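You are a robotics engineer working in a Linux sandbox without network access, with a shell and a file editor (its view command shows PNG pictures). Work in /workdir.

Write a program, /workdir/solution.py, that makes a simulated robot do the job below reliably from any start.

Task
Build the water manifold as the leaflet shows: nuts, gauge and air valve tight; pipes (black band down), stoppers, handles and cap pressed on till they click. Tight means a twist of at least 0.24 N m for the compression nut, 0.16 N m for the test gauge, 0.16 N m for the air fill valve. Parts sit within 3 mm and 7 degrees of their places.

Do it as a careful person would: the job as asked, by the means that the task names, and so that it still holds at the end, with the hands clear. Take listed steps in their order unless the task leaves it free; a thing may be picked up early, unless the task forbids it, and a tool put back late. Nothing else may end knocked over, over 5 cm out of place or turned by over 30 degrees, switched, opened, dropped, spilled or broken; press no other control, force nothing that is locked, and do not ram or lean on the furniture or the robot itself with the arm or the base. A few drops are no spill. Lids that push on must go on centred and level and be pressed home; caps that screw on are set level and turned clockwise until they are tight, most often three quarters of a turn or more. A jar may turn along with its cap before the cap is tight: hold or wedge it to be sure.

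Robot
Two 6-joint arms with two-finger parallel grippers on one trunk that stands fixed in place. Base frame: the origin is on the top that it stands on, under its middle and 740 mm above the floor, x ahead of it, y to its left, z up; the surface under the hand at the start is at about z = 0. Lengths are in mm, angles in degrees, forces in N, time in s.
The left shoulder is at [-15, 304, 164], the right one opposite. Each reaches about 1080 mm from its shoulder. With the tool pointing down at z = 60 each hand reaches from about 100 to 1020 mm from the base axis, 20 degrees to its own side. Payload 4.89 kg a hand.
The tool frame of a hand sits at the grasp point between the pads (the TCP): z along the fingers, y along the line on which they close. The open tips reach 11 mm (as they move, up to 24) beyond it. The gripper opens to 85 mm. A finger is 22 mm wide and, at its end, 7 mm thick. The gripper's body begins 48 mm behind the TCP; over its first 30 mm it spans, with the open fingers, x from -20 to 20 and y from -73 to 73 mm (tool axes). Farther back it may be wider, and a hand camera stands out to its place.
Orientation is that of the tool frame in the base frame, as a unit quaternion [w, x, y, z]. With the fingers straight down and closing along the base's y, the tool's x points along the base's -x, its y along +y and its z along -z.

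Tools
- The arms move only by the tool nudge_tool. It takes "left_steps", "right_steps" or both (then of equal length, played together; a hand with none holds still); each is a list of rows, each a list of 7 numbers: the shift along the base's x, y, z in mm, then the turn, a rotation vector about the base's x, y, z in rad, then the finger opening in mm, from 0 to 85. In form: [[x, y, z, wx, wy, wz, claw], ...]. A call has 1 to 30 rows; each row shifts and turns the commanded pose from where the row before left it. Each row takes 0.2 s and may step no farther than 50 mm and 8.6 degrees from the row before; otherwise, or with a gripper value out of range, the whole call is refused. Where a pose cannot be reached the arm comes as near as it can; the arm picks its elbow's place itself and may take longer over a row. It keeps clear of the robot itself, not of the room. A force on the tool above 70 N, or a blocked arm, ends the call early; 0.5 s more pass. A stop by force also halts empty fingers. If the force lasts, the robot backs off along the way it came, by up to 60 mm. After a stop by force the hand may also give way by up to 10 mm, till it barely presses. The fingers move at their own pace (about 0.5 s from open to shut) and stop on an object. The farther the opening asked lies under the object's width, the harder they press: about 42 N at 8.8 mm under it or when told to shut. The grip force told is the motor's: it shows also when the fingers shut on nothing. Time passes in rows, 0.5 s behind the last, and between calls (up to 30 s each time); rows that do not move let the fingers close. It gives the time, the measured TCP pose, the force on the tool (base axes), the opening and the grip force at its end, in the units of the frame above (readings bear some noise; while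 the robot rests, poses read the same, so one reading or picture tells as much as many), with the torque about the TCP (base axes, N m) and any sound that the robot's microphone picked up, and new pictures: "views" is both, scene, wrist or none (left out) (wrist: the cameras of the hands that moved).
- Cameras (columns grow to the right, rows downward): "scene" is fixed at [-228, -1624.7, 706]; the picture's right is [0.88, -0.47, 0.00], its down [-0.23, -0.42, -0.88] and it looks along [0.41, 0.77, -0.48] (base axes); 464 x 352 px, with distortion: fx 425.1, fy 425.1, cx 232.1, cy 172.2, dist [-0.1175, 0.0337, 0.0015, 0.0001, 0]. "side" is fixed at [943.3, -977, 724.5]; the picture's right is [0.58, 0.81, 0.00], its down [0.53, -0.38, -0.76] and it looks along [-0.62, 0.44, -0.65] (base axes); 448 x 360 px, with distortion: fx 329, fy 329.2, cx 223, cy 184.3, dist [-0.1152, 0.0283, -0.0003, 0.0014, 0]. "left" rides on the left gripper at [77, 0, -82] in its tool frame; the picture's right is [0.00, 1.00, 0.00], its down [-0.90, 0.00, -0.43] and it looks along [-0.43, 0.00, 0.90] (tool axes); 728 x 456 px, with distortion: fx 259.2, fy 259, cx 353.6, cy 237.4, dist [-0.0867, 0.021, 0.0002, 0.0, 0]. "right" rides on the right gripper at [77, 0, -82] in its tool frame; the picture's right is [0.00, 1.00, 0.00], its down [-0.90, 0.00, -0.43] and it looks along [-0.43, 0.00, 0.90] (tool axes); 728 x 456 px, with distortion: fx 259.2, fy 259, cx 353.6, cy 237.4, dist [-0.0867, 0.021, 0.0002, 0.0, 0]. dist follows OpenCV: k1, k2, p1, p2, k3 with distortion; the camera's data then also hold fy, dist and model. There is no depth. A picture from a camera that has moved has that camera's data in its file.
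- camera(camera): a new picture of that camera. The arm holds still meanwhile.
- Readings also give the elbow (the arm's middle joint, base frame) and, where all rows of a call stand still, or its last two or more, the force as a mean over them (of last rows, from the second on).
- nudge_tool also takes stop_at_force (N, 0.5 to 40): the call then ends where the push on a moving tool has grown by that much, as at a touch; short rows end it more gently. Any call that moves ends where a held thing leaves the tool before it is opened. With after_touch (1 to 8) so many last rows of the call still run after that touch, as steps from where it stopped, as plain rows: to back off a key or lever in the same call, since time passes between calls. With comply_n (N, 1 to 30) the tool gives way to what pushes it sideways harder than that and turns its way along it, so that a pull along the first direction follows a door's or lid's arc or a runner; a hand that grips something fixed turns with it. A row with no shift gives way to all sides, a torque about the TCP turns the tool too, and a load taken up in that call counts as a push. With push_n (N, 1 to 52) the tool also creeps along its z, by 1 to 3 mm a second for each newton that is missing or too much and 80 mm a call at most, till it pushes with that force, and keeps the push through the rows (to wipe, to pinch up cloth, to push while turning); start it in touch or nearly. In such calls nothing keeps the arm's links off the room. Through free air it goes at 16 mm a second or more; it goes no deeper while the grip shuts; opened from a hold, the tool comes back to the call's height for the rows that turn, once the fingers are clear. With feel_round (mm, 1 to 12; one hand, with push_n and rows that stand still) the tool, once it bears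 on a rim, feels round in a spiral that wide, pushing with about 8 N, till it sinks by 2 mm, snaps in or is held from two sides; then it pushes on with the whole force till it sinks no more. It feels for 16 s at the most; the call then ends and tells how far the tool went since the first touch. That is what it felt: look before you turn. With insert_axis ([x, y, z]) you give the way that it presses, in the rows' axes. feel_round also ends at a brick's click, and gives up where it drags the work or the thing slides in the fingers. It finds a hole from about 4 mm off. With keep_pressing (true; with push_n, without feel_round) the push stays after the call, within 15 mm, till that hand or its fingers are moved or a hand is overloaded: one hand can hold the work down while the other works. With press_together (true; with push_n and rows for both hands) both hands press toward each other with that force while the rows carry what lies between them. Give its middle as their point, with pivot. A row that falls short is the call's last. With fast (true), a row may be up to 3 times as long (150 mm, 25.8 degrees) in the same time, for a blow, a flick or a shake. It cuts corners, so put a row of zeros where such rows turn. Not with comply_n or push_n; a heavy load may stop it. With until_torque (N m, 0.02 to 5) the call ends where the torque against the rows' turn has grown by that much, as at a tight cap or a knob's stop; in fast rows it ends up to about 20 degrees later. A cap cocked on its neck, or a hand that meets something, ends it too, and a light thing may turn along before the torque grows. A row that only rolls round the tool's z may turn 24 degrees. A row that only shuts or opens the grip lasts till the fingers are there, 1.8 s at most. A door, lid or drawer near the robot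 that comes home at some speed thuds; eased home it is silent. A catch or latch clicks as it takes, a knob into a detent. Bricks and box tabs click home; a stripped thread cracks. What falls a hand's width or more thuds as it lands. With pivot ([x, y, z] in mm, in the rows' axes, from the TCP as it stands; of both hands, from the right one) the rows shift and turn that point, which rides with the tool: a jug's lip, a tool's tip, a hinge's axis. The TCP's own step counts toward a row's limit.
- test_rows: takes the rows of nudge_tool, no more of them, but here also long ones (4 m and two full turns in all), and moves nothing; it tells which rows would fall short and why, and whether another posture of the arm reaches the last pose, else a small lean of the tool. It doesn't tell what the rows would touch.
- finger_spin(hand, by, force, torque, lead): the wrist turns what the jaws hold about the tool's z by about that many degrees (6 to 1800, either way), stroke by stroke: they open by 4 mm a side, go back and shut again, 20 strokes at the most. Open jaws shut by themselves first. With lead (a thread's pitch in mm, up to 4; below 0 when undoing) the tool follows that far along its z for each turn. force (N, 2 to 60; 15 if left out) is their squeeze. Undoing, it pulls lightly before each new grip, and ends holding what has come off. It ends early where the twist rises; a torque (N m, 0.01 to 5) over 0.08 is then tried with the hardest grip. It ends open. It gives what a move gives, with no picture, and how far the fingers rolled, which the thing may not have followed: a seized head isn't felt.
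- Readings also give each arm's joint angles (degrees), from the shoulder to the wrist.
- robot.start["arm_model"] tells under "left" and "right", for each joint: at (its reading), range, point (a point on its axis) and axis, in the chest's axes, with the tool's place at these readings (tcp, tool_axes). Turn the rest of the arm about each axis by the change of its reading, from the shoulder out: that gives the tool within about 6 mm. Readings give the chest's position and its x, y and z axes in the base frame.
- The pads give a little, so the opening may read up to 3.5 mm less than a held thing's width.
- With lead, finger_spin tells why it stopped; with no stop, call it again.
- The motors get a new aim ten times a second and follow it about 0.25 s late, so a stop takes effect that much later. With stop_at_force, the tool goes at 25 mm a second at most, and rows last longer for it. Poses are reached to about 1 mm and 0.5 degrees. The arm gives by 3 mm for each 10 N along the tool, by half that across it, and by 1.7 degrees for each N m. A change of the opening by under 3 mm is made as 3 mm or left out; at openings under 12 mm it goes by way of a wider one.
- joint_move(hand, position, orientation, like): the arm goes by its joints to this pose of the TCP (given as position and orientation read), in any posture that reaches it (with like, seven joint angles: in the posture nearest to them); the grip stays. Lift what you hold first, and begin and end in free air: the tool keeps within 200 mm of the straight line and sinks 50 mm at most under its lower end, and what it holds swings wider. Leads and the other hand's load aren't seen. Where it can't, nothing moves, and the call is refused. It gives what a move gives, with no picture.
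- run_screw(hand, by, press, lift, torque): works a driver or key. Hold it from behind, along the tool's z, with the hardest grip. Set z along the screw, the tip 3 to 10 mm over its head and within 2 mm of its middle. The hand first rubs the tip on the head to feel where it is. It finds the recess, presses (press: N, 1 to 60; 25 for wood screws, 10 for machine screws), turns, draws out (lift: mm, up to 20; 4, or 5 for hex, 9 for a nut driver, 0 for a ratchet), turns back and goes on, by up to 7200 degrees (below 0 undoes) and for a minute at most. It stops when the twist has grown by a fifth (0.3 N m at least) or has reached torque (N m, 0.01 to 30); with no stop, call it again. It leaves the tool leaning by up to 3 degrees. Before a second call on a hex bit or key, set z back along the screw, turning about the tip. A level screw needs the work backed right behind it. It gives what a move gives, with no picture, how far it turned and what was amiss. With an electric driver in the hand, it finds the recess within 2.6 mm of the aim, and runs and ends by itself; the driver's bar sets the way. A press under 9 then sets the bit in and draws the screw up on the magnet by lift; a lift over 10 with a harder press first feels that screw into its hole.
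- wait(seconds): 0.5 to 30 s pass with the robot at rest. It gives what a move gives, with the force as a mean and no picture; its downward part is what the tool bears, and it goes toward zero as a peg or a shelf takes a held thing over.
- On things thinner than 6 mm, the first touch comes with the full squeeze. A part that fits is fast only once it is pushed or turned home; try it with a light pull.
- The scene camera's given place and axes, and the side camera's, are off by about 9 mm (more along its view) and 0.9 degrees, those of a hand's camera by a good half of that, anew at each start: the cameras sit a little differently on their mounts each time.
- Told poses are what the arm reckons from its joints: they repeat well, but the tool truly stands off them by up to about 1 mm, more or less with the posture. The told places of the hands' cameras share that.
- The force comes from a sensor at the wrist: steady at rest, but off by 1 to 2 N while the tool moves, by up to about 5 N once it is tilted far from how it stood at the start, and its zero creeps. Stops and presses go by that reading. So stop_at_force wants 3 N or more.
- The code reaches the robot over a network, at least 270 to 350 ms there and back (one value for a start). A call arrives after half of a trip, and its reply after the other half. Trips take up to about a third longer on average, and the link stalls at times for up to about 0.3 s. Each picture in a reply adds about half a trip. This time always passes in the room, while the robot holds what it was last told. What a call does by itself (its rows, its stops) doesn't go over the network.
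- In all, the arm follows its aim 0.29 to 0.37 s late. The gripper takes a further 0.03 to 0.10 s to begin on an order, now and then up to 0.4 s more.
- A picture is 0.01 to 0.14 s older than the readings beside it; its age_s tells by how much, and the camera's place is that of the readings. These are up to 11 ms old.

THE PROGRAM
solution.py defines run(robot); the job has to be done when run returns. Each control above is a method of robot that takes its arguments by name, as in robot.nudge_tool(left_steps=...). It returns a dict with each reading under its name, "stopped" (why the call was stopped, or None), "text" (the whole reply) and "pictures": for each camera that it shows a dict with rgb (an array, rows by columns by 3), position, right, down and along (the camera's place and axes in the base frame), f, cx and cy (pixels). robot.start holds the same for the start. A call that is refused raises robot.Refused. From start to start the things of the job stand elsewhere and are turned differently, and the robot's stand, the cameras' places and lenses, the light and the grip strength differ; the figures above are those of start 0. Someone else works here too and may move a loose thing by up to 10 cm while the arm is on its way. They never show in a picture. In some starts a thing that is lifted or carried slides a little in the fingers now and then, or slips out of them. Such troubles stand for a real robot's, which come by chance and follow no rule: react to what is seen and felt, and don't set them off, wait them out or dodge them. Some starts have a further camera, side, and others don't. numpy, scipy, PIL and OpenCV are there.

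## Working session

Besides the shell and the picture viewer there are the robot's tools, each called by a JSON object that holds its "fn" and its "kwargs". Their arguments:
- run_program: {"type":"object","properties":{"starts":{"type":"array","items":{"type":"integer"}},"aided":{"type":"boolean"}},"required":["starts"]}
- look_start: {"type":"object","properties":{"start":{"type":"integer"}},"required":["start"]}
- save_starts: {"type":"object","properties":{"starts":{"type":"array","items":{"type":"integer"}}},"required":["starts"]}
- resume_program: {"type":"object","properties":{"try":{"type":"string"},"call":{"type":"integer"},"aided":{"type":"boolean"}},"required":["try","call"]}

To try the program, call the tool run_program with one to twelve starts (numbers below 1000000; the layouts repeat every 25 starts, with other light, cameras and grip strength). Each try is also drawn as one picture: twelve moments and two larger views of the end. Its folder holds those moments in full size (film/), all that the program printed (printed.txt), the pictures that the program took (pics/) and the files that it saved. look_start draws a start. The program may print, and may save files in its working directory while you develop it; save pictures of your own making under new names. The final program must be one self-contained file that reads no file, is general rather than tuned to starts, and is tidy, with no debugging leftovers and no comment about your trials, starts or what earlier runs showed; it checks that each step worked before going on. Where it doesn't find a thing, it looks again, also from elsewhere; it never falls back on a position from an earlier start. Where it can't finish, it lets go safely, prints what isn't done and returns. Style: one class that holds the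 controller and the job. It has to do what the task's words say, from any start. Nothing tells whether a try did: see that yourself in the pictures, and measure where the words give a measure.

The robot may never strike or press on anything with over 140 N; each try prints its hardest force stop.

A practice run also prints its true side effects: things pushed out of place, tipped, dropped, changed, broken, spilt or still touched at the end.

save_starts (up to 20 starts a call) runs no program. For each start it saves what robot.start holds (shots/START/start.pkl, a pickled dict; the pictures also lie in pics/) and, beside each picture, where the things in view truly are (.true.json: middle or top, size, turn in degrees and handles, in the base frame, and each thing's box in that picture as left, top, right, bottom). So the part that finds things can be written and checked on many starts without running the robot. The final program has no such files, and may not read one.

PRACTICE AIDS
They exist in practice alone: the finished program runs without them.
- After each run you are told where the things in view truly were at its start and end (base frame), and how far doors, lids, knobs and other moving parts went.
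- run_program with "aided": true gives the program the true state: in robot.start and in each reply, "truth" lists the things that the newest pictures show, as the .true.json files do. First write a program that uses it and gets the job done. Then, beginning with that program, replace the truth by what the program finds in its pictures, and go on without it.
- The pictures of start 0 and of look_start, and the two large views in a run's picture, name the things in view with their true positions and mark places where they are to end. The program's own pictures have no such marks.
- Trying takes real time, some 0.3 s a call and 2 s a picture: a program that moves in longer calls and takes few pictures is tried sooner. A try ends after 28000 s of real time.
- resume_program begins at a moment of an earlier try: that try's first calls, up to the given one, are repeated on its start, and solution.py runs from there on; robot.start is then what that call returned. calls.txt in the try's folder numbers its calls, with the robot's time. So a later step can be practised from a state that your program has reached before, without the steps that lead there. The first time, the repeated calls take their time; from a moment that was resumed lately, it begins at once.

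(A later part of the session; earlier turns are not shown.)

```bash
cd /workdir; sed -n 470,880p src/p2.py
```

```text
            quality, found = find_board(views, self.manifold_model()) if len(views) > 1 else (0, None)
            if quality > 0.42:
                self.manifold = found
                self.outline_unknown()
                return views
        raise RuntimeError("the manifold is nowhere to be seen")

    def place_easel(self):
        score, found = find_easel(self.bare, self.seen, self.manifold[:3, 3])
        if score > 0.4:
            self.easel = found
            self.outline_unknown()

    def calibrate(self):
        """Finds how the hand's camera truly sits, from pictures of the manifold from all round."""
        arm, model, marks = self.arm, self.manifold_model(), box(-150, 150, -57, 57, 0, 60)
        spread = np.array([10, 10, 3, 4, 4, 4, 0.6, 0.6, 0.6])
        over = 40 + 60 * bool(self.mounted())

        def place(values, view):
            return view.told @ inv(twist(values[3:])) @ inv(view.told) @ slid(self.manifold, values[:3])

        def misses(values):
            return np.concatenate([values / spread] + [
                (apply(place(values, view), marks) - apply(frame, marks)).ravel() for view, frame in sights])

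        for attempt in range(3):
            sights = []
            for x, distance, yaw, tilt in ((0, 270, 0, 20), (40, 220, 90, 0), (0, 240, 180, 0), (-40, 220, -90, 10)):
                view = self.look_at(apply(self.manifold, [x, 0, over]), distance, yaw + 20 * attempt, tilt)
                if view:
                    self.chart(view)
                    guess = settle(view, model, self.manifold)[1]
                    values, quality = fit([view], model, lambda trial, _: guess @ twist(trial),
                                          (5, 5, 5, 1, 1, 1), (8, 6, 4, 3, 2, 1.5), 5)
                    if quality > 0.45:
                        sights.append((view, guess @ twist(values)))
            if len(sights) > 2:
                views = [view for view, _ in sights]
                values, quality = fit(views, model, place, spread, (4, 3, 2, 1.5, 1.5), 4,
                                      least_squares(misses, np.zeros(9)).x)
                if quality > 0.45:
                    self.manifold = slid(self.manifold, values[:3])
                    arm.mount, arm.calibrated = twist(values[3:]), True
                    return self.correct(views)
        raise RuntimeError(f"the {arm.name} camera can't be measured against the manifold")

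    def correct(self, views):
        for view in views:
            view.eye = view.told @ self.arm.mount
            mask_fingers(view, 5)
        return views

    def place_rack(self, views):
        """Finds the rack, and the pipes on its pegs by their colours."""
        on_manifold = (abs(apply(inv(self.manifold), TABLE)) < [180, 65, 1]).all(-1)
        quality, found = find_board(views, RACK, on_manifold)
        if quality < 0.5:
            return
        self.rack = fit_on_table(views, RACK, found, (3, 3, 2), (3, 2, 1.5), 4)[0]
        self.loose = [part for part in self.loose if not part.racked]
        frames, votes = [pose(apply(self.rack, [x, 0, RACK_TOP])) for x in RACK_PEGS], [Counter() for _ in RACK_PEGS]
        for view in views:
            hidden = view.fingers.copy()
            for k in np.argsort([norm((frame - view.eye)[:3, 3]) for frame in frames]):
                shown = silhouette(view, [cylinder(5, 45, 85)], frames[k]) & ~hidden
                hidden |= silhouette(view, [cylinder(9, 0, 92)], frames[k])
                if shown.sum() > 20:
                    votes[k][None if view.mat[shown].mean() > 0.3 else tone_of(view.tone[shown])] += shown.sum()
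        for frame, tones in zip(frames, votes):
            tone = max(tones, key=tones.get, default=None)
            if tone in OUTLETS:
                self.loose.append(make_part("pipe", tone, frame, racked=True))
        self.outline_unknown()

    def move_rack(self, found):
        for part in self.racked():
            part.pose = pose([*(found @ inv(self.rack) @ part.pose)[:2, 3], RACK_TOP])
        self.rack = found

    def knows(self, part):
        return any(part is other for other in self.loose)

    def forget(self, part):
        self.loose = [other for other in self.loose if other is not part]

    def lose(self, part):
        self.forget(part)
        self.last_loss = middle(part)

    def fixtures(self, view, boards=True):
        """Where a picture shows the fingers and the things that are no loose parts, perhaps without their wood."""
        area = silhouette(view, self.manifold_model().skins[not boards:] + LABEL_AND_PLUGS, self.manifold)
        if self.rack is not None:
            area |= silhouette(view, self.rack_model().skins[2 * (not boards):], self.rack)
        if self.easel is not None:
            area |= silhouette(view, EASEL.skins, self.easel)
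        for arm in self.arms:
            area |= silhouette(view, [cylinder(75, 0, 60)], pose(arm.base * [1, 1, 0]))
        return grown(area, 2) | view.fingers

    def notice(self, view, target=None):
        """Brings the map up to date with a picture; the target is measured anew unless it was examined."""
        if bare_share(view, MANIFOLD.solids[:1], self.manifold) > 0.08:
            found = self.track(view, self.manifold_model(), self.manifold)
            self.manifold = self.manifold if found is None else found
        if self.rack is not None and bare_share(view, RACK.solids[:1], self.rack) > 0.1:
            found = self.track(view, self.rack_model(), self.rack)
            self.move_rack(self.rack if found is None else found)
        unknown = self.fixtures(view)
        hidden = unknown.copy()
        for part in [part for part in self.loose if not part.racked]:
            drawn = silhouette(view, KINDS[part.kind].model.solids, part.pose)
            shown, distance = drawn & ~hidden, norm(middle(part) - view.eye[:3, 3])
            settled = part.examined or (part is not target and part.score > 1.05 and distance > 0.8 * part.range)
            if shown.sum() > max(30, 0.5 * drawn.sum()) and distance < 450 and view.mat[shown].mean() > 0.8:
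                self.lose(part)
            elif settled and view.mat[shown].sum() < 0.4 * shown.sum():
                unknown |= grown(drawn, 2)
        for found in find_parts(view, unknown, self.manifold[:3, 3]):
            near = [part for part in self.loose if norm((middle(part) - middle(found))[:2])
                    < 0.9 * (KINDS[part.kind].side + KINDS[found.kind].side)]
            if not near:
                self.loose.append(found)
            elif not near[0].racked and (doubt(found) < 1.5 * doubt(near[0]) or near[0] is target):
                revise(near[0], found)
        self.chart(view)

    def clues(self, view, site):
        """Where a picture shows the colour of a site's part on something that is not known."""
        hidden = self.fixtures(view, boards=False)
        for part in self.loose:
            if part.sure:
                hidden |= grown(silhouette(view, KINDS[part.kind].model.solids, part.pose), 2)
        return colour_clues(view, tones_for(site), hidden)

    def examine(self, site, place):
        """Looks at a place from three sides for a site's part, however it lies; tells whether one is there."""
        views = []
        for yaw in (0, 120, 240):
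            view = self.look_at(place, 200, yaw, -20, farther=(275,))
            if view:
                self.notice(view)
                views.append(view)
        clues = [self.clues(view, site) for view in views]
        part = len(views) > 1 and locate(views, clues, site.kind, place, self.chance)
        if part:
            if part.kind in ("pipe", "nut", "cap") and upside_down(views, part):
                part.pose = upended(part.kind, part.pose)
            part.tone, part.range, part.sure, part.examined = tones_for(site)[0], 100.0, True, True
            self.loose = [other for other in self.loose if other.sure or gap_to(middle(other), part) > 4] + [part]
        return bool(part)

    def viewpoints(self):
        """Places to look at for a missing part: where one was lost, then on and all round the manifold."""
        centre = self.manifold[:3, 3]
        grid = [np.array([x, centre[1] + y, 0]) for x in (130, 420) for y in (-440, -220, 0, 200, 380)]
        if self.last_loss is None:
            return sorted(grid, key=lambda place: norm(place - centre))
        places = [self.last_loss * [1, 1, 0], *apply(self.manifold, [[-90, 0, 0], [90, 0, 0]]), *grid]
        return sorted(places, key=lambda place: norm(place - places[0]))

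    def search(self, satisfied, rounds, site=None):
        """Looks from one place after another, each round from another side, till it is satisfied.

        Patches of the colour of the site's part are examined."""
        for _ in range(rounds):
            examined = []
            for place in self.viewpoints():
                if satisfied():
                    return True
                view = self.look_at(place, 340, (0, 120, -120)[self.searches % 3])
                if view is None and self.searches:
                    self.use(self.arm.other)
                    view = self.look_at(place, 340)
                if view is None:
                    continue
                if any(other.kind == "pipe" and not other.part and not self.candidates(other) for other in self.sites):
                    self.place_rack([view])
                self.notice(view)
                for patch in coloured_patches(view, self.clues(view, site), site.kind) if site else ():
                    fresh = all(norm(patch - other) > 40 for other in examined)
                    if fresh and self.unknown[cells_of(patch)] > 0 and not satisfied():
                        examined.append(patch)
                        self.examine(site, patch)
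            self.searches += 1
        return satisfied()

    def wanted(self, site):
        return sum((other.kind, tones_for(other)) == (site.kind, tones_for(site)) for other in self.sites if not other.part)

    def candidates(self, site):
        """The surest of the parts that suit a site, no more than are still wanted."""
        return sorted([part for part in self.loose if suits(part, site)], key=doubt)[:self.wanted(site)]

    def all_found(self):
        return all(sum(part.score > 1.02 for part in self.candidates(site)) == self.wanted(site) for site in self.sites)

    def survey(self):
        """Finds the manifold, the easel, the rack and all parts."""
        for self.arm in self.arms:
            self.follow([shifted(self.arm.command, max(0, 400 - self.arm.command[2, 3]) * UP)])
        self.use(self.arms[0])
        views = self.overview()
        self.place_easel()
        views = self.calibrate() + self.correct(views)
        for y in (280, -340):
            view = self.look_at(np.array([300, self.manifold[1, 3] + y, 0]), 370, 0, 10)
            if view:
                self.chart(view)
                views.append(view)
        self.place_easel()
        self.place_rack(views)
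        for view in views:
            self.notice(view)
        self.search(self.all_found, 1)
        for part in self.loose:
            part.sure = part.racked or (part.kind != "pipe" and rest_of(part.pose) == rests(part.kind)[0])

    def see_manifold(self):
        """Measures the manifold from where the hand is; False if it had to go and look for it."""
        model, view = self.manifold_model(), self.picture()
        found = self.track(view, model, self.manifold)
        steep = view.eye[2, 2] < -0.65
        if found is not None and (steep or apart(found, self.manifold)[0] < 3):
            self.manifold = found if steep else self.manifold
            return True
        view = self.look_at(apply(self.manifold, [0, 0, 80]), 280)
        found = view and self.track(view, model, self.manifold)
        if found is None:
            self.overview()
        else:
            self.manifold = found
        return False

    # ------------------------------------------------------------ planning

    def rated(self, arm, tools, paths, gap, ignore=(), need=SNUG):
        """(cost, tool) for the tool poses whose paths are free, the best first."""
        room = self.clearance(arm, tools, gap, ignore=ignore)
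        tools, room = tools[room > need], room[room > need]
        if len(tools):
            room = np.minimum(room, self.clearance(arm, paths(tools), gap, ignore=ignore).min(0))
        costs = np.maximum(0, 12 - room) / 3 + self.effort(arm, joints_for(arm, tools))
        return [(costs[k], tools[k]) for k in np.argsort(costs) if room[k] > need]

    def standoff(self, part):
        return 90 if part.kind in ("pipe", "gauge") else 60

    def lift(self, part):
        return (60 if part.racked else 25) * UP

    def headroom(self, kind):
        """How far the fingers rise to be clear of a part that they have let go."""
        return 78 if kind == "pipe" else 45

    def ways_off(self, part, tools):
        """Poses on the way to each grasp and on the way up from it."""
        away = [backed(tools, self.standoff(part) * share) for share in (0.2, 0.4, 0.7, 1)]
        return away + [shifted(tools, self.lift(part) * share) for share in (0.5, 1)]

    def picks(self, arm, part, group):
        return self.rated(arm, group.tools, lambda tools: self.ways_off(part, tools), group.opening, [part],
                          1.2 if self.cramped else SNUG)

    def entry_poses(self, site, hold):
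        """The tool poses that set the held part upright on the mouth of its place."""
        upright = pose(attitude=down(tilt_for(hold)))
        mouth = apply(self.manifold, [site.x, site.y, site.entry])
        tool = shifted(upright, mouth - (upright @ hold)[:3, 3])
        if site.kind == "handle":
            return spun(tool, mouth, heading(self.manifold[:, 0]) - heading((tool @ hold)[:, 0]) + np.array([0, 180]))
        return spun(tool, mouth, heading(self.manifold[:, 0]) + np.arange(0, 360, 15))

    def placings(self, arm, site, hold, need=SNUG):
        tilt, depth = tilt_for(hold), site.entry - site.seat
        if abs(hold[1, 2]) > 0.1 or abs(tilt) > 58:
            return []
        own_pipe = [other.part for other in self.sites if other.x == site.x and other.kind == "pipe"]
        ignore = own_pipe if site.kind in ("ring", "nut") else ()
        heights = np.linspace(-depth, self.headroom(site.kind), 7)
        rated = self.rated(arm, self.entry_poses(site, hold), lambda tools: [shifted(tools, z * UP) for z in heights],
                           round(KINDS[site.kind].width[1] + 7), ignore, need)
        return [(cost + abs(tilt) / 25 + max(0, -tilt) / 90, tool) for cost, tool in rated]

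    def switching(self, arm):
        return 0 if arm is self.arm else 2.5 if arm.calibrated else 4

    def direct_plan(self, parts, site, known):
        """The best way to take one of the parts and bring it straight to its place, or None."""
        options = [(group.cost + self.switching(arm), arm, part, group)
                   for part in parts for group in grasps(part, self.cramped) if group.proper for arm in self.arms]
        best = None
        for cost, arm, part, group in sorted(options, key=lambda option: option[0]):
            if best and cost >= best.cost - 0.5:
                break
            hold = inv(group.tools[0]) @ part.pose
            key = (arm.name, *hold[:3, 2:].round(1).ravel())
            if key not in known:
                known[key] = self.placings(arm, site, hold)
            picks = known[key] and self.picks(arm, part, group)
            if picks and (not best or cost + picks[0][0] + known[key][0][0] < best.cost):
                best = Record(cost=cost + picks[0][0] + known[key][0][0], arm=arm, part=part, group=group,
                              tool=picks[0][1], rest=None)
        return best

    def open_spots(self, part):
        """Places on the bare mat with much room, near the manifold and handy for an arm."""
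        free = self.bare | (self.unknown > 60)
        free[free] = block_distance(TABLE[free][:, None], np.zeros(1), self.obstacles([part]) + MAST_FOOT) > 3
        room = CELL * distance_transform_edt(free)
        awkward = np.min([abs(norm(TABLE[..., :2] - arm.base[:2], axis=2) - 520) for arm in self.arms], 0)
        merit = np.minimum(room, 100) - 0.06 * norm(TABLE - self.manifold[:3, 3], axis=2) - 0.05 * awkward
        merit[(room < 38) | (awkward > 200) | (TABLE[..., 0] < 130)] = -np.inf
        spots = []
        while len(spots) < 8 and np.isfinite(merit.max()):
            spots.append(TABLE[np.unravel_index(merit.argmax(), merit.shape)])
            merit[norm(TABLE - spots[-1], axis=2) < 90] = -np.inf
        return spots

    def put_downs(self, arm, part, hold, opening, spots):
        """(cost, tool, pose of the part) for setting it down as it was taken or more upright."""
        spec, options, rise = KINDS[part.kind], [], self.headroom(part.kind) * UP
        taken = part.pose @ inv(hold)
        leans = (tilt_for(hold) + np.arange(0, 360, 90) + 180) % 360 - 180
        if abs(hold[1, 2]) > 0.7:
            leans = [np.degrees(np.arctan2(taken[2, 0], -taken[2, 2]))]
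        for lean in leans:
            tool = pose(attitude=down(lean))
            frame = tool @ hold
            rest = rest_of(frame)
            if abs(lean) > 58 or not (part.stray or (rest in rests(part.kind) and frame[2, 2] > part.pose[2, 2] - 0.5)):
                continue
            tool[2, 3] = -corners_of(part.kind, frame)[:, 2].min()
            drop = max(0, 1 - apply(tool, box(-11, 11, 0, 0, 0, tip(spec.width[0])))[:, 2].min())
            if drop > (10 if rest == "lying" or part.stray else 3):
                continue
            centre = apply(tool @ hold, spec.height / 2 * UP) * [1, 1, 0]
            for order, spot in enumerate(spots):
                tools = spun(shifted(tool, spot - centre + drop * UP), spot, np.arange(0, 360, 20))
                options += [(cost + order / 3 - 3 * frame[2, 2], tool, shifted(tool @ hold, -drop * UP))
                            for cost, tool in self.rated(arm, tools, lambda tools: [shifted(tools, rise)],
                                                         opening, [part])]
        return sorted(options, key=lambda option: option[0])

    def staging_plan(self, parts, site, known, stages):
        """A way to set a part down elsewhere, so that it gets to its place after so many such stages."""
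        options = [(group.cost + self.switching(arm), arm, part, group)
                   for part in parts for group in grasps(part, self.cramped) for arm in self.arms]
        spots, tried = self.open_spots(parts[0]), set()
        for _, arm, part, group in sorted(options, key=lambda option: option[0]):
            for _, pick in self.picks(arm, part, group)[:1]:
                for _, _, frame in self.put_downs(arm, part, inv(pick) @ part.pose, group.opening, spots):
                    staged, rest = make_part(part.kind, part.tone, frame), rest_of(frame)
                    direction = frame[:2, 2] if rest == "lying" else frame[:2, 0] * (part.kind == "handle")
                    key = (rest, *middle(staged).round(-1), *(2 * direction).round())
                    if key in tried or (rest == "lying" and sum(old[0] == rest for old in tried) >= 36 / stages ** 2):
                        continue
                    tried.add(key)
                    everything = self.loose
                    self.forget(part)
                    onward = self.plan([staged], site, known, stages - 1)
                    self.loose = everything
                    if onward and onward.cost < 11:
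                        return Record(cost=onward.cost, arm=arm, part=part, group=group, tool=pick, rest=frame)
        return None

    def clearing_plan(self, part):
        """A way to take a part anyhow and set it down in the open, or None."""
        options = [(group.cost + self.switching(arm) + cost, arm, group, tool) for group in rough_grasps(part)
                   for arm in self.arms for cost, tool in self.picks(arm, part, group)[:1]]
        spots, stray = self.open_spots(part), part.stray
        part.stray = True
        for cost, arm, group, tool in sorted(options, key=lambda option: option[0]):
            for _, _, frame in self.put_downs(arm, part, inv(tool) @ part.pose, group.opening, spots):
                part.examined = True
                return Record(cost=cost, arm=arm, part=part, group=group, tool=tool, rest=frame)
        part.stray = stray
        return None

    def plan(self, parts, site, known, stages):
        if stages:
            return self.staging_plan(parts, site, known, stages)
        return self.direct_plan(parts, site, known)

    def best_plan(self, site):
        """The plan with the fewest stages that isn't awkward."""
        parts, known, awkward = self.candidates(site), {}, None
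        for stages in range(3):
            plan = self.plan(parts, site, known, stages)
            if plan and plan.cost < 13:
                return plan
            awkward = awkward or plan
        return awkward

    def stroke_plan(self, site):
        """The arm, tilt and range of headings in which a part can be turned on its thread."""
        thread, spec, best = THREADS[site.kind], KINDS[site.kind], None
        yaws, gap = np.arange(0, 360, 5), round(spec.width[1] + 6)
        for arm in (self.arm, self.arm.other):
            for tilt in thread.tilts:
                floor = self.switching(arm) * 5 + abs(tilt) / 5 + 3 * (tilt < 0)
                if best and floor + 1200 / thread.stroke >= best.cost:
                    continue
                tools = self.stroke_poses(site, tilt, yaws)
                room = self.clearance(arm, [tools, shifted(tools, -thread.travel * UP)], gap, ignore=[site.part]).min(0)
                roll = joints_for(arm, tools)[:, 5]
                steps = (room > SNUG) & np.roll(room > SNUG, -1) & (abs(np.roll(roll, -1) - roll) < 30)
                for first in np.flatnonzero(steps & ~np.roll(steps, 1)):
                    span = 5 * np.argmin(np.roll(steps, -first))
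                    sweep, centre = min(span, thread.stroke), yaws[first] + span / 2
```

```bash
cd /workdir; sed -n 880,1240p src/p2.py
```

```text
                    sweep, centre = min(span, thread.stroke), yaws[first] + span / 2
                    gate = self.stroke_poses(site, tilt, [centre])[0]
                    way = [backed(gate, distance) for distance in (15, 30, 50, 80)]
                    if (sweep >= 25 and (not best or floor + 1200 / sweep < best.cost)
                            and self.clearance(arm, way, gap, ignore=[site.part]).min() > SNUG):
                        best = Record(cost=floor + 1200 / sweep, arm=arm, tilt=tilt, centre=centre, sweep=sweep, gap=gap)
        return best

    def stroke_poses(self, site, tilt, yaws):
        thread, axis = THREADS[site.kind], apply(self.manifold, [site.x, site.y, 0])
        return spun(pinch(axis, thread.loose + thread.tips, tilt, KINDS[site.kind].width[0], True), axis, yaws)

    # ------------------------------------------------------------ handling

    def measure(self, part):
        """Measures a part from the pose before its grasp; False if it is no longer there."""
        view = self.picture()
        if part.racked:
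            found = self.track(view, self.rack_model(), self.rack)
            self.move_rack(self.rack if found is None else found)
        before = part.pose
        self.notice(view, part)
        if part.pose is before and not part.stray and self.knows(part):
            model = KINDS[part.kind].model
            found, quality = fit_on_table([view], model, part.pose, (3, 3, 6), (5, 4, 3, 2, 1.5), 1, middle(part))
            if quality > 0.4 and bare_share(view, model.solids, found) < 0.35:
                part.pose = found
            else:
                self.lose(part)
        return self.knows(part)

    def final_grasp(self, plan):
        """The planned grasp, brought up to date by a last look at the part; None if it no longer fits."""
        part, group, stray = plan.part, plan.group, plan.part.stray
        if not self.measure(part) or not part.sure or part.stray != stray:
            return None
        if stray:
            return plan.tool
        tools = np.concatenate([other.tools for other in grasps(part, self.cramped) if other.width == group.width])
        distance, angle = apart(tools, plan.tool)
        best = np.argmin(distance + angle)
        room = self.clearance(self.arm, [tools[best], *self.ways_off(part, tools[best])], group.opening, ignore=[part])
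        return tools[best] if distance[best] < 12 and angle[best] < 14 and room.min() > 1 else None

    def take(self, plan):
        """Picks the part up as planned; False if that came to nothing."""
        arm, part, group = self.arm, plan.part, plan.group
        if not self.travel(backed(plan.tool, self.standoff(part)), group.opening):
            return False
        tool, start = self.final_grasp(plan), arm.command
        if tool is None:
            return False
        if self.align(backed(tool, self.standoff(part) - 10)):
            self.follow([tool], step=5, stop_at_force=8)
        if apart(self.measured(arm), tool)[0] < 2.5:
            self.grip(0)
            if self.holds(group.width):
                hold = inv(self.measured(arm)) @ part.pose
                hold[1, 3] -= apply(hold, KINDS[part.kind].height / 2 * UP)[1]
                arm.load = Record(part=part, hold=hold, width=group.width, opening=group.opening)
                self.forget(part)
                self.follow([shifted(tool, self.lift(part))], step=20)
                return self.still_held()
        self.follow([start], group.opening)
        self.notice(self.picture(), part)
        part.sure = part.racked
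        return False

    def still_held(self):
        arm = self.arm
        if not self.holds(arm.load.width):
            self.last_loss, arm.load = arm.command[:3, 3].copy(), None
        return arm.load is not None

    def put_down(self, wanted=None):
        """Sets the held part on an open spot of the mat, as near as may be to the wanted pose."""
        arm, load = self.arm, self.arm.load
        spots = self.open_spots(load.part)
        options = self.put_downs(arm, load.part, load.hold, load.opening, spots)
        if wanted is not None:
            options.sort(key=lambda option: sum(apart(option[2], wanted)))
        for _, tool, frame in options[:4]:
            arrived = self.travel(shifted(tool, 45 * UP))
            if not self.still_held():
                return
            if arrived and self.follow([shifted(tool, 10 * UP)]):
                self.follow([shifted(tool, -1 * UP)], step=2, stop_at_force=3.5)
                self.follow([shifted(tool, self.headroom(load.part.kind) * UP)], load.opening)
                part, arm.load = make_part(load.part.kind, load.part.tone, frame), None
                part.sure = wanted is not None and not load.part.stray
                self.loose.append(part)
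                return
        raise RuntimeError(f"there is no room to set the {load.part.kind} down")

    def foot_height(self):
        return (self.measured(self.arm) @ self.arm.load.hold)[2, 3]

    def bring(self, site):
        """Holds the part just over its place and returns the tool's pose at the mouth, or None."""
        arm, checked = self.arm, False
        for _ in range(4):
            options = self.placings(arm, site, arm.load.hold, 1)
            arrived = options and self.travel(shifted(options[0][1], 45 * UP))
            if not options or not self.still_held():
                return None
            if not arrived:
                continue
            if checked or self.see_manifold():
                tools = self.entry_poses(site, arm.load.hold)
                distance, angle = apart(tools, options[0][1])
                if distance[angle.argmin()] < 8:
                    tool = tools[angle.argmin()]
                    return tool if self.align(shifted(tool, 10 * UP)) and self.still_held() else None
            else:
                checked = True
        return None

    def sink(self, height, step, force):
        """Lowers the held part's foot to a height, till it meets this force; tells whether it got there."""
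        drop = (self.arm.command @ self.arm.load.hold)[2, 3] - height
        return drop < 0 or self.follow([shifted(self.arm.command, -drop * UP)], step=step, stop_at_force=force)

    def lead_home(self, site, feel):
        """Leads the part from over its mouth down to its seat; tells whether it went in."""
        clicks, sleeve, width = self.clicks, site.kind in ("ring", "nut"), self.arm.load.width
        for depth in site.narrows:
            self.sink(site.entry - depth - 3 if sleeve else site.seat - 2, 2, 4)
            if self.foot_height() > site.entry - depth and self.holds(width):
                self.push(8, feel_round=feel)
            if not self.holds(width):
                return self.foot_height() < site.entry - 2
            if self.foot_height() > site.entry - depth:
                return self.clicks > clicks
        if sleeve:
            self.sink(site.seat, 5, 8)
            return self.foot_height() < site.entry - 35 or not self.holds(width)
        deepest = shifted(self.arm.command, -13 * UP)
        if site.kind not in THREADS and self.follow([deepest], step=2, stop_at_force=36):
            self.arm.command = deepest
            self.follow([self.measured(self.arm)])
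        return self.clicks > clicks or self.foot_height() < site.seat + 3

    def caught(self, tool):
        """Draws the part gently up from its place; if it holds on there, it is eased back."""
        start = self.arm.command
        self.follow([shifted(start, 1.5 * UP)])
        if self.follow([shifted(tool, 14 * UP)], step=4, stop_at_force=6) or not self.holds(self.arm.load.width):
            return False
        self.follow([start], step=3, stop_at_force=12)
        return True

    def insert(self, site):
        """Puts the held part into its place and lets go; False if it was set down or lost instead."""
        arm, load = self.arm, self.arm.load
        for feel in (3, 5):
            tool = self.bring(site)
            if tool is None:
                break
            clicks = self.clicks
            if self.lead_home(site, feel) or self.caught(tool):
                height = {"ring": 68, "nut": THREADS["nut"].loose}.get(site.kind, site.seat)
                site.part, site.turned, arm.load = load.part, 0.0, None
                site.part.pose, site.part.home = pose([site.x, site.y, height]), self.clicks > clicks
                self.follow([shifted(tool, self.headroom(site.kind) * UP)], round(load.width[1] + 7))
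                return True
            self.follow([shifted(tool, 45 * UP)])
            if not self.still_held():
                return False
        if arm.load:
            self.put_down()
        return False

    def press_home(self, site):
        """Presses on the part with the shut fingers; tells whether it then sits on its seat."""
        top = site.seat + {"handle": 16.5}.get(site.kind, KINDS[site.kind].height)

        def poses(tilt):
            axis = apply(self.manifold, [site.x, site.y, 0])
            return spun(pinch(axis, top, tilt, 0), axis, heading(self.manifold[:, 0]) + np.arange(0, 360, 30))

        beneath = [other.part for other in self.sites if (other.x, other.y) == (site.x, site.y)]
        options = [(cost + self.switching(arm) + abs(tilt) / 5, arm, tilt, tool)
                   for arm in self.arms for tilt in (0, 20, -20, 35, -35)
                   for cost, tool in self.rated(arm, poses(tilt), lambda tools: [shifted(tools, 55 * UP)], 0, beneath)[:1]]
        for _, arm, tilt, tool in sorted(options, key=lambda option: option[0])[:3]:
            self.use(arm)
            if not self.travel(shifted(tool, 55 * UP), 0) or not self.see_manifold():
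                continue
            tools, clicks = poses(tilt), self.clicks
            tool = tools[apart(tools, tool)[1].argmin()]
            self.align(shifted(tool, 20 * UP))
            touched = not self.follow([shifted(tool, -4 * UP)], step=3, stop_at_force=5)
            if touched:
                self.push(52)
            home = touched and (self.clicks > clicks or self.measured(arm)[2, 3] < tool[2, 3] + 1.2)
            self.follow([shifted(tool, 55 * UP)])
            if not touched:
                self.last_loss, site.part = tool[:3, 3], None
            if home or not touched:
                return home
        return False

    def swing(self, site, angle, rate, gap, torque, feed=0.0):
        """Shuts the fingers to the gap and turns clockwise about the thread's axis; returns how far."""
        arm, count = self.arm, int(np.ceil(angle / rate))
        start, axis = self.measured(arm), apply(self.manifold, [site.x, site.y, site.part.pose[2, 3] + 10])
        rows = [[0] * 6 + [gap]] * (gap != arm.gap) + [[0, 0, -feed / count, 0, 0, -np.radians(angle) / count, gap]] * count
        if self.play(rows, pivot=(axis - start[:3, 3]).tolist(), until_torque=torque):
            arm.command = self.measured(arm)
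            return max(0.0, (heading(start[:, 1]) - heading(arm.command[:, 1]) + 90) % 360 - 90)
        arm.command = shifted(spun(start, axis, [-angle])[0], -feed * UP)
        return angle

    def strain(self, site, sweep):
        """A slow stroke with the hardest grip; returns how far it went and the twist that it met."""
        limit, idle, angle = THREADS[site.kind].tight, self.sensed("torque")[2], 0.0
        self.grip(0)
        while True:
            felt = self.sensed("torque")[2] - idle
            if angle > sweep - 1 or (angle > 60 and felt < 0.15) or not self.holds(KINDS[site.kind].width):
                return angle, min(felt, 0.9 * limit)
            angle += self.swing(site, min(sweep - angle, 35), 1.2, 0, max(limit - max(felt, 0), 0.2))
            if self.reading["stopped"]:
                return angle, limit * ("torque grew" in self.reading["stopped"])

    def reach_thread(self, site):
        """Brings a hand before the part and measures the manifold; returns the plan of the strokes or None."""
        checked = False
        for _ in range(4):
            plan = self.stroke_plan(site)
            if plan is None:
                self.cramped = min(self.cramped + 1, 2)
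                continue
            self.use(plan.arm)
            if self.travel(backed(self.stroke_poses(site, plan.tilt, [plan.centre])[0], 80), plan.gap):
                if checked or self.see_manifold():
                    return plan
                checked = True
        return None

    def tighten(self, site):
        """Screws the part down stroke by stroke, and at last slowly against its stop."""
        thread, width, plan = THREADS[site.kind], KINDS[site.kind].width, self.reach_thread(site)
        if plan is None:
            return False

        def arc(first, last):
            """Tool poses between two angles from the beginning of the stroke."""
            angles = np.linspace(last, first, int(abs(last - first) / (STEP_ANGLE - 0.4)) + 1, endpoint=False)
            tools = self.stroke_poses(site, plan.tilt, plan.centre + plan.sweep / 2 - angles[::-1])
            return list(shifted(tools, (site.part.pose[2, 3] - thread.loose) * UP))

        at, felt, missing = plan.sweep / 2, 0.0, False
        gate = arc(at, at)[0]
        arrived = self.align(backed(gate, 60)) and self.follow([gate], step=5, stop_at_force=8)
        while arrived and felt < thread.tight and site.turned < 4000 and self.follow(arc(at, 0), plan.gap):
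            if felt > 0.15:
                at, felt = self.strain(site, plan.sweep)
            else:
                feed = plan.sweep * thread.travel / 1200
                at = self.swing(site, plan.sweep, 8, round(width[0] - 5), thread.snug, feed)
                felt = thread.snug * bool(self.reading["stopped"])
            if not self.holds(width):
                missing = not site.turned
                break
            site.turned += max(at, 5)
            site.part.pose[2, 3] = thread.loose - thread.travel * min(site.turned / 1200, 1)
            if self.reading["stopped"]:
                self.grip(plan.gap)
                self.arm.command = self.measured(self.arm)
        self.follow(arc(at, plan.sweep / 2) * arrived + [backed(gate, 80)], plan.gap)
        if missing:
            self.last_loss, site.part = gate[:3, 3], None
        if felt >= thread.tight and site.turned < 500 and not site.jammed:
            site.jammed = True
            return False
        return felt >= thread.tight

    def find(self, site):
        """Makes sure that a part for the site is known and how it lies; False while that takes more looking."""
        if self.last_loss is not self.sought:
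            self.search(lambda: len(self.candidates(site)) == self.wanted(site), 1, site)
            self.sought = self.last_loss
        if not self.search(lambda: bool(self.candidates(site)), 3, site):
            raise RuntimeError(f"no {site.name} is to be found")
        for part in self.candidates(site):
            if not part.sure and self.knows(part):
                if not self.examine(site, middle(part)) and part.examined:
                    self.lose(part)
                part.sure = True
        parts = self.candidates(site)
        return bool(parts) and all(part.sure for part in parts)

    def choose(self, site):
        """The next move toward a site: strays are cleared first, and a part's neighbours if nothing else helps."""
        parts = sorted(self.candidates(site), key=lambda part: not part.stray)
        plan = self.clearing_plan(parts[0]) if parts[0].stray else self.best_plan(site)
        if plan or self.cramped < 2:
            return plan
        around = [part for part in self.loose if not part.racked and gap_to(middle(part), parts[0]) < FAR]
        around.sort(key=lambda part: gap_to(middle(part), parts[0]))
        return next(filter(None, map(self.clearing_plan, around)), None)

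    def fetch(self, site):
        """Takes a part for the site and either mounts it or sets it down in a better place."""
        if not self.find(site):
            return
        plan = self.choose(site)
        if plan is None:
            if self.cramped == 2:
                self.search(lambda: False, 1)
                for part in self.candidates(site):
                    part.sure = part.racked
            self.cramped = min(self.cramped + 1, 2)
            return
        self.use(plan.arm)
        if self.take(plan):
            if plan.rest is None:
                self.insert(site)
            else:
                self.put_down(plan.rest)

    def complete(self, site):
        """Mounts the part of one site and makes it fast."""
        self.cramped = 0
        for _ in range(18):
            if not site.part:
                self.fetch(site)
            elif site.kind == "ring" or site.part.home:
                return
            elif site.kind in THREADS:
                if self.tighten(site):
                    return
            elif self.press_home(site):
                return
        raise RuntimeError(f"the {site.name} could not be made fast")

    def withdraw(self):
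        """Sets down what is still held and takes the hands clear."""
        try:
            if self.arm.load:
                self.put_down()
            if not self.travel(shifted(self.arm.command, 150 * UP)):
                self.park()
        except (RuntimeError, self.robot.Refused) as trouble:
            print(f"Could not withdraw: {trouble}.")

    def build(self):
        waiting = list(self.sites)
        try:
            self.survey()
            while waiting:
                self.complete(waiting[0])
                print(f"Done: {waiting.pop(0).name}.")
        except (RuntimeError, self.robot.Refused) as trouble:
            print(f"Stopped: {trouble}. Not done: {', '.join(site.name for site in waiting)}.")
        self.withdraw()


def run(robot):
    ManifoldBuilder(robot).build()
```

```bash
cd /workdir; cat src/tail.py; cat tmp/st.py; cat tmp/fp.py; cat tmp/dry.py
```

```text
# ================================================================ development tail
import pickle
import sys
import time
import traceback

MODE = "@MODE@"
console, LOG = print, None


def print(*things):
    if LOG:
        LOG.write(" ".join(map(str, things)) + "\n")
    else:
        console(*things)


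def short(frame):
    return None if frame is None else f"[{frame[0, 3]:.1f} {frame[1, 3]:.1f} {frame[2, 3]:.1f} yaw {heading(frame[:, 0]):.1f}]"


def describe(part):
    axis = part.pose[:, 2] if rest_of(part.pose) == "lying" else part.pose[:, 0]
    return f"{part.tone} {part.kind} {rest_of(part.pose)} {middle(part)[:2].round(1)} dir {heading(axis):.0f} r{part.range:.0f} s{part.score:.2f}" + (
        "" if part.sure else " UNSURE") + (" EX" if part.examined else "") + (
        f" STRAY z{middle(part)[2]:.1f} up{part.pose[2, 2]:.2f}" if part.stray else "")


def tool_text(tool):
    tilt = np.degrees(np.arctan2(tool[2, 0], -tool[2, 2]))
    return f"[{tool[0, 3]:.1f} {tool[1, 3]:.1f} {tool[2, 3]:.1f}] yaw {heading(tool[:, 1]) - 90:.0f} tilt {tilt:.0f}"


class Spy:
    def __init__(self, robot):
        self.robot, self.start, self.Refused, self.count = robot, robot.start, robot.Refused, 0
        self.live = getattr(robot, "replay", None) is not True
        self.tape = open("tape.pkl", "wb") if self.live else None
        self.keep("start", {}, robot.start)

    def keep(self, name, arguments, reply):
        if self.live:
            reply = dict(reply)
            reply["pictures"] = {k: {**p, "rgb": cv2.imencode(".png", p["rgb"])[1]} for k, p in reply.get("pictures", {}).items()}
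            pickle.dump((name, arguments, reply), self.tape)
            self.tape.flush()

    def nudge_tool(self, **arguments):
        reply = self.robot.nudge_tool(**arguments)
        self.count += 1
        self.keep("nudge_tool", arguments, reply)
        hand = "left" if "left_steps" in arguments else "right"
        w, x, y, z = reply[f"{hand}_orientation"]
        tool = pose(reply[f"{hand}_position"], 0, Rotation.from_quat([x, y, z, w]).as_matrix())
        rows = arguments[f"{hand}_steps"]
        options = " ".join(f"{k}={v}" for k, v in arguments.items() if k not in ("left_steps", "right_steps", "pivot", "insert_axis"))
        note = ""
        if reply.get("heard"):
            note += f" HEARD {reply['heard']}"
        if reply["stopped"]:
            note += f" STOP {reply['stopped'][:90]}"
        if "out of reach" in reply["text"]:
            note += " REACH " + reply["text"][reply["text"].index("out of reach") - 30:][:220].replace("\n", " ")
        print(f"   #{self.count} t{reply['clock']:.0f} {hand[0]} {len(rows)}r g{rows[-1][6]:.0f} {options} -> {tool_text(tool)} gap {reply[hand + '_finger_gap']}"
              f" F {reply[hand + '_contact_force']} Tz {reply[hand + '_torque'][2]}{note}")
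        return reply

    def camera(self, **arguments):
        reply = self.robot.camera(**arguments)
        self.count += 1
        self.keep("camera", arguments, reply)
        print(f"   #{self.count} picture")
        return reply


def brief(value):
    if isinstance(value, Record):
        fields = vars(value)
        if "entry" in fields:
            return value.name
        if "group" in fields:
            return (f"plan {value.arm.name} direct={value.rest is None} cost={fields.get('cost', 0):.1f} w={value.group.width} "
                    f"{describe(value.part)} tool {tool_text(value.tool)}" + ("" if value.rest is None else f" rest {short(value.rest)} {rest_of(value.rest)}"))
        if "sweep" in fields:
            return f"strokes {value.arm.name} tilt {value.tilt} centre {value.centre} sweep {value.sweep}"
        if "kind" in fields:
            return describe(value)
        return fields.get("name", "view")
    if isinstance(value, np.ndarray) and value.shape == (4, 4):
        return short(value)
    if isinstance(value, np.ndarray):
        return str(value.round(0))
    if isinstance(value, (list, tuple)):
        return f"{len(value)} items"
    return "fn" if callable(value) else str(value)


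def traced(name):
    method = getattr(ManifoldBuilder, name)

    def wrapper(self, *arguments, **options):
        print(f"> {name}({', '.join(map(brief, arguments))})")
        began = time.process_time()
        result = method(self, *arguments, **options)
        print(f"< {name} = {brief(result)} cpu {time.process_time() - began:.1f}")
        if name in ("calibrate", "see_manifold"):
            print("  manifold", short(self.manifold), "mount", self.arm.mount[:3, 3].round(2),
                  np.degrees(Rotation.from_matrix(self.arm.mount[:3, :3]).as_rotvec()).round(2))
        if name == "examine" and result:
            print("  examined", describe(self.loose[-1]))
        if name == "measure":
            print("  measured", describe(arguments[0]))
        if name == "survey":
            report(self)
            save_state(self, "survey.pkl")
        if name == "complete":
            save_state(self, f"state_{self.robot.count}.pkl")
        return result

    setattr(ManifoldBuilder, name, wrapper)


def save_state(self, name):
    if self.robot.live:
        with open(name, "wb") as file:
            pickle.dump({k: v for k, v in vars(self).items() if k != "robot"}, file)


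def report(self):
    print("manifold", short(self.manifold), "rack", short(self.rack), "easel", short(self.easel))
    for part in sorted(self.loose, key=lambda part: part.kind):
        print("    ", describe(part))


for traced_name in ("survey overview calibrate search see_manifold best_plan stroke_plan measure take put_down bring lead_home "
                    "insert press_home tighten strain complete park track examine clearing_plan caught back_out").split():
    traced(traced_name)


class Dropper(ManifoldBuilder):
    """Fault injection: lets go of parts in mid-carry; tightens one thread only."""
    drop = skipped = False

    def play(self, rows, **options):
        if self.drop and self.arm.load and len(rows) > 4 and not options:
            self.drop = False
            k = self.dice.integers(0, len(rows))
            print(f"DROP {self.arm.load.part.tone} {self.arm.load.part.kind} in row {k} of {len(rows)}")
            rows = [list(row) for row in rows[:k + 2]]
            for row in rows[k:]:
                row[6] = min(85, self.arm.load.width[1] + 12)
            super().play(rows)
            super().play([[0] * 6 + [0]])
            self.reading["stopped"] = "injected"
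            return "injected"
        return super().play(rows, **options)

    def tighten(self, site):
        return super().tighten(site) if site is self.chosen else True

    def search(self, satisfied, rounds, site=None):
        return super().search(satisfied, 1 if rounds == 1 or not self.skipped else 0, site)

    def build(self):
        self.dice = np.random.default_rng(int(abs(self.robot.start["pictures"]["scene"]["position"][0]) * 10))
        self.chosen = [site for site in self.sites if site.kind in THREADS][self.dice.choice([0, 1, 2, 3, 3, 3, 4])]
        self.survey()
        for site in list(self.sites):
            if not any(site is other for other in self.sites):
                continue
            self.drop = self.dice.random() < (0.3 if site.kind in ("pipe", "valve") else 0.45) and site is not self.chosen
            try:
                self.complete(site)
            except RuntimeError as trouble:
                print("SKIP", site.name, trouble)
                self.skipped = True
                if self.arm.load:
                    break
                for x, yaw in ((-80, 0), (80, 0), (-80, 180), (80, 180)):
                    self.look_at(apply(self.manifold, [x, 0, 20]), 290, yaw)
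                self.sites = [other for other in self.sites if other is not site and not (
                    site.kind in ("pipe", "valve") and (other.x, other.y) == (site.x, site.y))]
        self.withdraw()


def run(robot):
    global LOG
    if getattr(robot, "replay", None) is not True:
        LOG = open("log.txt", "w", buffering=1)
    builder = (Dropper if MODE == "drop" else ManifoldBuilder)(Spy(robot))
    try:
        if MODE == "survey":
            builder.survey()
        else:
            builder.build()
    except Exception:
        print(traceback.format_exc())
        console('CRASH', traceback.format_exc()[-300:])
    report(builder)
    save_state(builder, "end.pkl")
    console("calls", builder.robot.count, "clock", builder.reading.get("clock"), "mounted", len(builder.mounted()), "loose", len(builder.loose))
from tape import *
import mb,re
from fake import Fake
def builder_at(run,call):
    """state saved next after the call (sites mounted then), with new fields"""
    ks=sorted(int(re.search(r'state_(\d+)',p).group(1)) for p in glob.glob(f'/workdir/runs/{run}/state_*.pkl'))
    k=[k for k in ks if k<=call]
    st=pickle.load(open(f'/workdir/runs/{run}/'+(f'state_{k[-1]}.pkl' if k else 'survey.pkl'),'rb'))
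    b=mb.ManifoldBuilder(Fake(0)); sites=b.sites; vars(b).update({k:v for k,v in st.items() if k in vars(b)})
    for s in b.sites: s.narrows=[o for o in sites if o.name==s.name][0].narrows
    for p in b.loose+b.mounted():
        for k,v in dict(sure=True,examined=False,stray=False).items(): vars(p).setdefault(k,v)
    return b
CASES=[('229',[262,-609,27],87,'blue pipe'),('231',[215,-20,7],433,'white handle'),('235',[390,-331,16],238,'white nut'),('235',[440,182,19],334,'white stopper'),('235',[355,-9,21],407,'red handle'),('236',[370,-8,29],45,'red pipe'),('238',[451,34,13],290,'white stopper'),('239',[360,-14,65],31,'white pipe'),('239',[450,121,7],91,'blue pipe'),('240',[151,-95,7],32,'white pipe'),('240',[243,-173,34],529,'white stopper'),('229',[195,-444,7],49,'red pipe'),('236',None,454,'valve')]
def case(k):
    run,c,k0,name=CASES[k]; run='013_start'+run; b=builder_at(run,k0); site=[s for s in mb.job_sites() if s.name==name][0]
    if c is None: c=apply(b.rack,[-70,30,15])
    c=np.array(c,float)
    same=[p for p in b.loose if mb.suits(p,site)]
    if same and site.kind not in('nut','stopper','ring'): b.forget(same[0])
    rows=[]
    for s in shots(load(run)):
        if k0<=s[0]<k0+45 and norm(np.array(s[2]['position'])-c)<480:
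            v=view_of(s,[a for a in b.arms if a.name==s[1]][0].mount)
            if sample(v,v.mat,project(v,c),40)[1]: rows.append(v)
    rows.sort(key=lambda v:norm(v.eye[:3,3]-c)); views=[]
    for v in rows:
        d=(v.eye[:3,3]-c)/norm(v.eye[:3,3]-c)
        if d[2]>0.6 and all(d@((w.eye[:3,3]-c)/norm(w.eye[:3,3]-c))<0.94 for w in views) and len(views)<3: views.append(v)
    return b,site,c,views,rows
if __name__=='__main__':
    ims=[]; out={}
    for k in (map(int,sys.argv[1:]) if sys.argv[1:] else range(len(CASES))):
        b,site,c,views,rows=case(k)
        P=[[p for p in coloured_patches(v,b.clues(v,site),site.kind) if b.unknown[cells_of(p)]>0] for v in rows]
        clues=[b.clues(v,site) for v in views]; t=time.process_time()
        part=locate(views,clues,site.kind,c+[8,-8,0],b.chance) if views else None
        print(k,CASES[k][0],site.name,c.round(),[round(norm(v.eye[:3,3]-c)) for v in views],'hits',''.join(str(int(any(norm((p-c)[:2])<45 for p in q))) for q in P),'false',''.join(str(sum(norm((p-c)[:2])>45 for p in q)) for q in P),
              part and (middle(part).round(1),part.pose[:3,2].round(2),round(part.score,2),'stray' if part.stray else rest_of(part.pose), site.kind in('pipe','nut','cap') and upside_down(views,part)),f'{time.process_time()-t:.1f}s',flush=True)
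        out[k]=part
        for j in range(3):
            if j>=len(views): ims+=[np.zeros((130,260,3),np.uint8)]; continue
            v=views[j]; h=int(259/norm(v.eye[:3,3]-c)*(30+KINDS[site.kind].height*0.35)); x0,y0=np.clip(project(v,c).astype(int)-h,0,[728-2*h,456-2*h]); z=65/h
            im=cv2.resize(v.bgr[y0:y0+2*h,x0:x0+2*h],(130,130),interpolation=cv2.INTER_CUBIC); m=cv2.resize(((clues[j][y0:y0+2*h,x0:x0+2*h]+1)*110).astype(np.uint8),(130,130),interpolation=0)
            if part: overlay(im,v,KINDS[site.kind].model,part.pose,(255,255,0),1.5,z,(x0,y0))
            text(im,str(k),(2,10)); ims.append(np.hstack([im,np.dstack([m]*3)]))
    ims+=[ims[0]*0]*(-len(ims)%6); cv2.imwrite('a.png',np.vstack([np.hstack(ims[i:i+6]) for i in range(0,len(ims),6)])); pickle.dump(out,open('strays.pkl','wb'))
from st import *
# false patches: use end-of-skip states, look for a kind that is not missing
ims=[]
for run,k0 in (('235',300),('240',120),('229',120),('231',470),('239',130),('238',330),('236',90)):
    run='013_start'+run; ks=sorted(int(re.search(r'state_(\d+)',p).group(1)) for p in glob.glob(f'/workdir/runs/{run}/state_*.pkl'))
    b=builder_at(run,0); Sh=[s for s in shots(load(run)) if s[0]<(ks[0]-12)]
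    V=[view_of(s,[a for a in b.arms if a.name==s[1]][0].mount) for s in Sh[:12]]
    for name in ('white stopper','white pipe','white handle','white ring','white nut','cap','gauge','blue handle','red pipe'):
        site=[s for s in mb.job_sites() if s.name==name][0]; C=[b.clues(v,site) for v in V]; seen=[]; res=[]
        for v,c in zip(V,C):
            for p in coloured_patches(v,c,site.kind):
                if b.unknown[cells_of(p)]>0 and all(norm(p-q)>40 for q in seen):
                    seen.append(p); ok=[j for j,w in enumerate(V) if sample(w,w.mat,project(w,p),30)[1]]; ok.sort(key=lambda j:norm(V[j].eye[:3,3]-p)); ok=ok[:3]
                    part=len(ok)>1 and locate([V[j] for j in ok],[C[j] for j in ok],site.kind,p,b.chance)
                    res.append(f'{part.score:.2f}' if part else '-')
                    if part or len(ims)<50 and b.chance.random()<0.3:
                        x0,y0=np.clip(project(v,p).astype(int)-40,0,[648,376]); im=cv2.resize(v.bgr[y0:y0+80,x0:x0+80],(130,130))
                        if part: overlay(im,v,KINDS[site.kind].model,part.pose,(255,255,0),1.5,130/80,(x0,y0))
                        text(im,f'{run[-3:]} {site.kind} {res[-1]}',(2,10),sc=0.35); ims.append(im)
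        print(run[-3:],name,' '.join(res),end=' | ',flush=True)
    print()
from ms import grid; grid(ims[:84],12,'a.png')
from tape import *
import solution as S, traceback, io
from fake import Fake
class Dry(S.ManifoldBuilder):
    def picture(self): self.robot.robot.r['clock']+=0.6; return None
    def notice(self,*a): pass
    def measure(self,part): self.picture(); return True
    def see_manifold(self): self.picture(); return True
    def calibrate(self): self.arm.calibrated=True; self.robot.robot.r['clock']+=25; self.travel(pose([330,0,330],0,down(0)),85)
    def holds(self,w): return True
    def search(self,sat,r):
        if not sat(): S.print('SEARCH')
        return sat()
    def lead_home(self,site,tool,feel):
        self.follow([shifted(tool,-(site.entry-site.seat)*UP)],step=5); self.robot.robot.r['clock']+=4; self.clicks+=site.kind not in THREADS; return True
    def swing(self,site,angle,rate,gap,torque,feed=0.0):
        r=super().swing(site,angle,rate,gap,torque,feed)
        if site.turned+r>1150: self.reading['stopped']='torque grew'
        return r
    def play(self,rows,**o):
        self.robot.robot.r['stopped']=None; return super().play(rows,**o)
def dry(n,verbose=False):
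    st=pickle.load(open(f'/workdir/tmp/st{n}.pkl','rb')); fk=Fake(n); S.LOG=open(f'/workdir/tmp/dry{n}.txt','w',buffering=1)
    b=Dry(S.Spy(fk)); rd=b.reading; vars(b).update({k:v for k,v in st.items() if k in vars(b)}); b.sites=S.job_sites()
    for arm in b.arms:
        x,y,z,w=Rotation.from_matrix(arm.command[:3,:3]).as_quat(); fk.r[arm.name+'_position']=arm.command[:3,3].tolist(); fk.r[arm.name+'_orientation']=[w,x,y,z]
    b.reading=fk.r; t0=time.process_time(); out=[]
    for site in b.sites:
        c=fk.r['clock']
        try: b.complete(site); ok=''
        except RuntimeError as e: ok=' FAIL('+str(e)+')'; b.arm.load=None
        out.append(f"{site.kind[:2]}{b.arm.name[0].upper() if b.arm.name=='left' else ''}{fk.r['clock']-c:.0f}{'!' if b.cramped else ''}{ok}")
    t=open(f'/workdir/tmp/dry{n}.txt').read()
    print(n,f"clock {fk.r['clock']:.0f} cpu {time.process_time()-t0:.0f} staged {t.count('> put_down')} parks {t.count('> park')}",' '.join(out),flush=True)
if __name__=='__main__':
    for n in sys.argv[1:]: dry(int(n))
```

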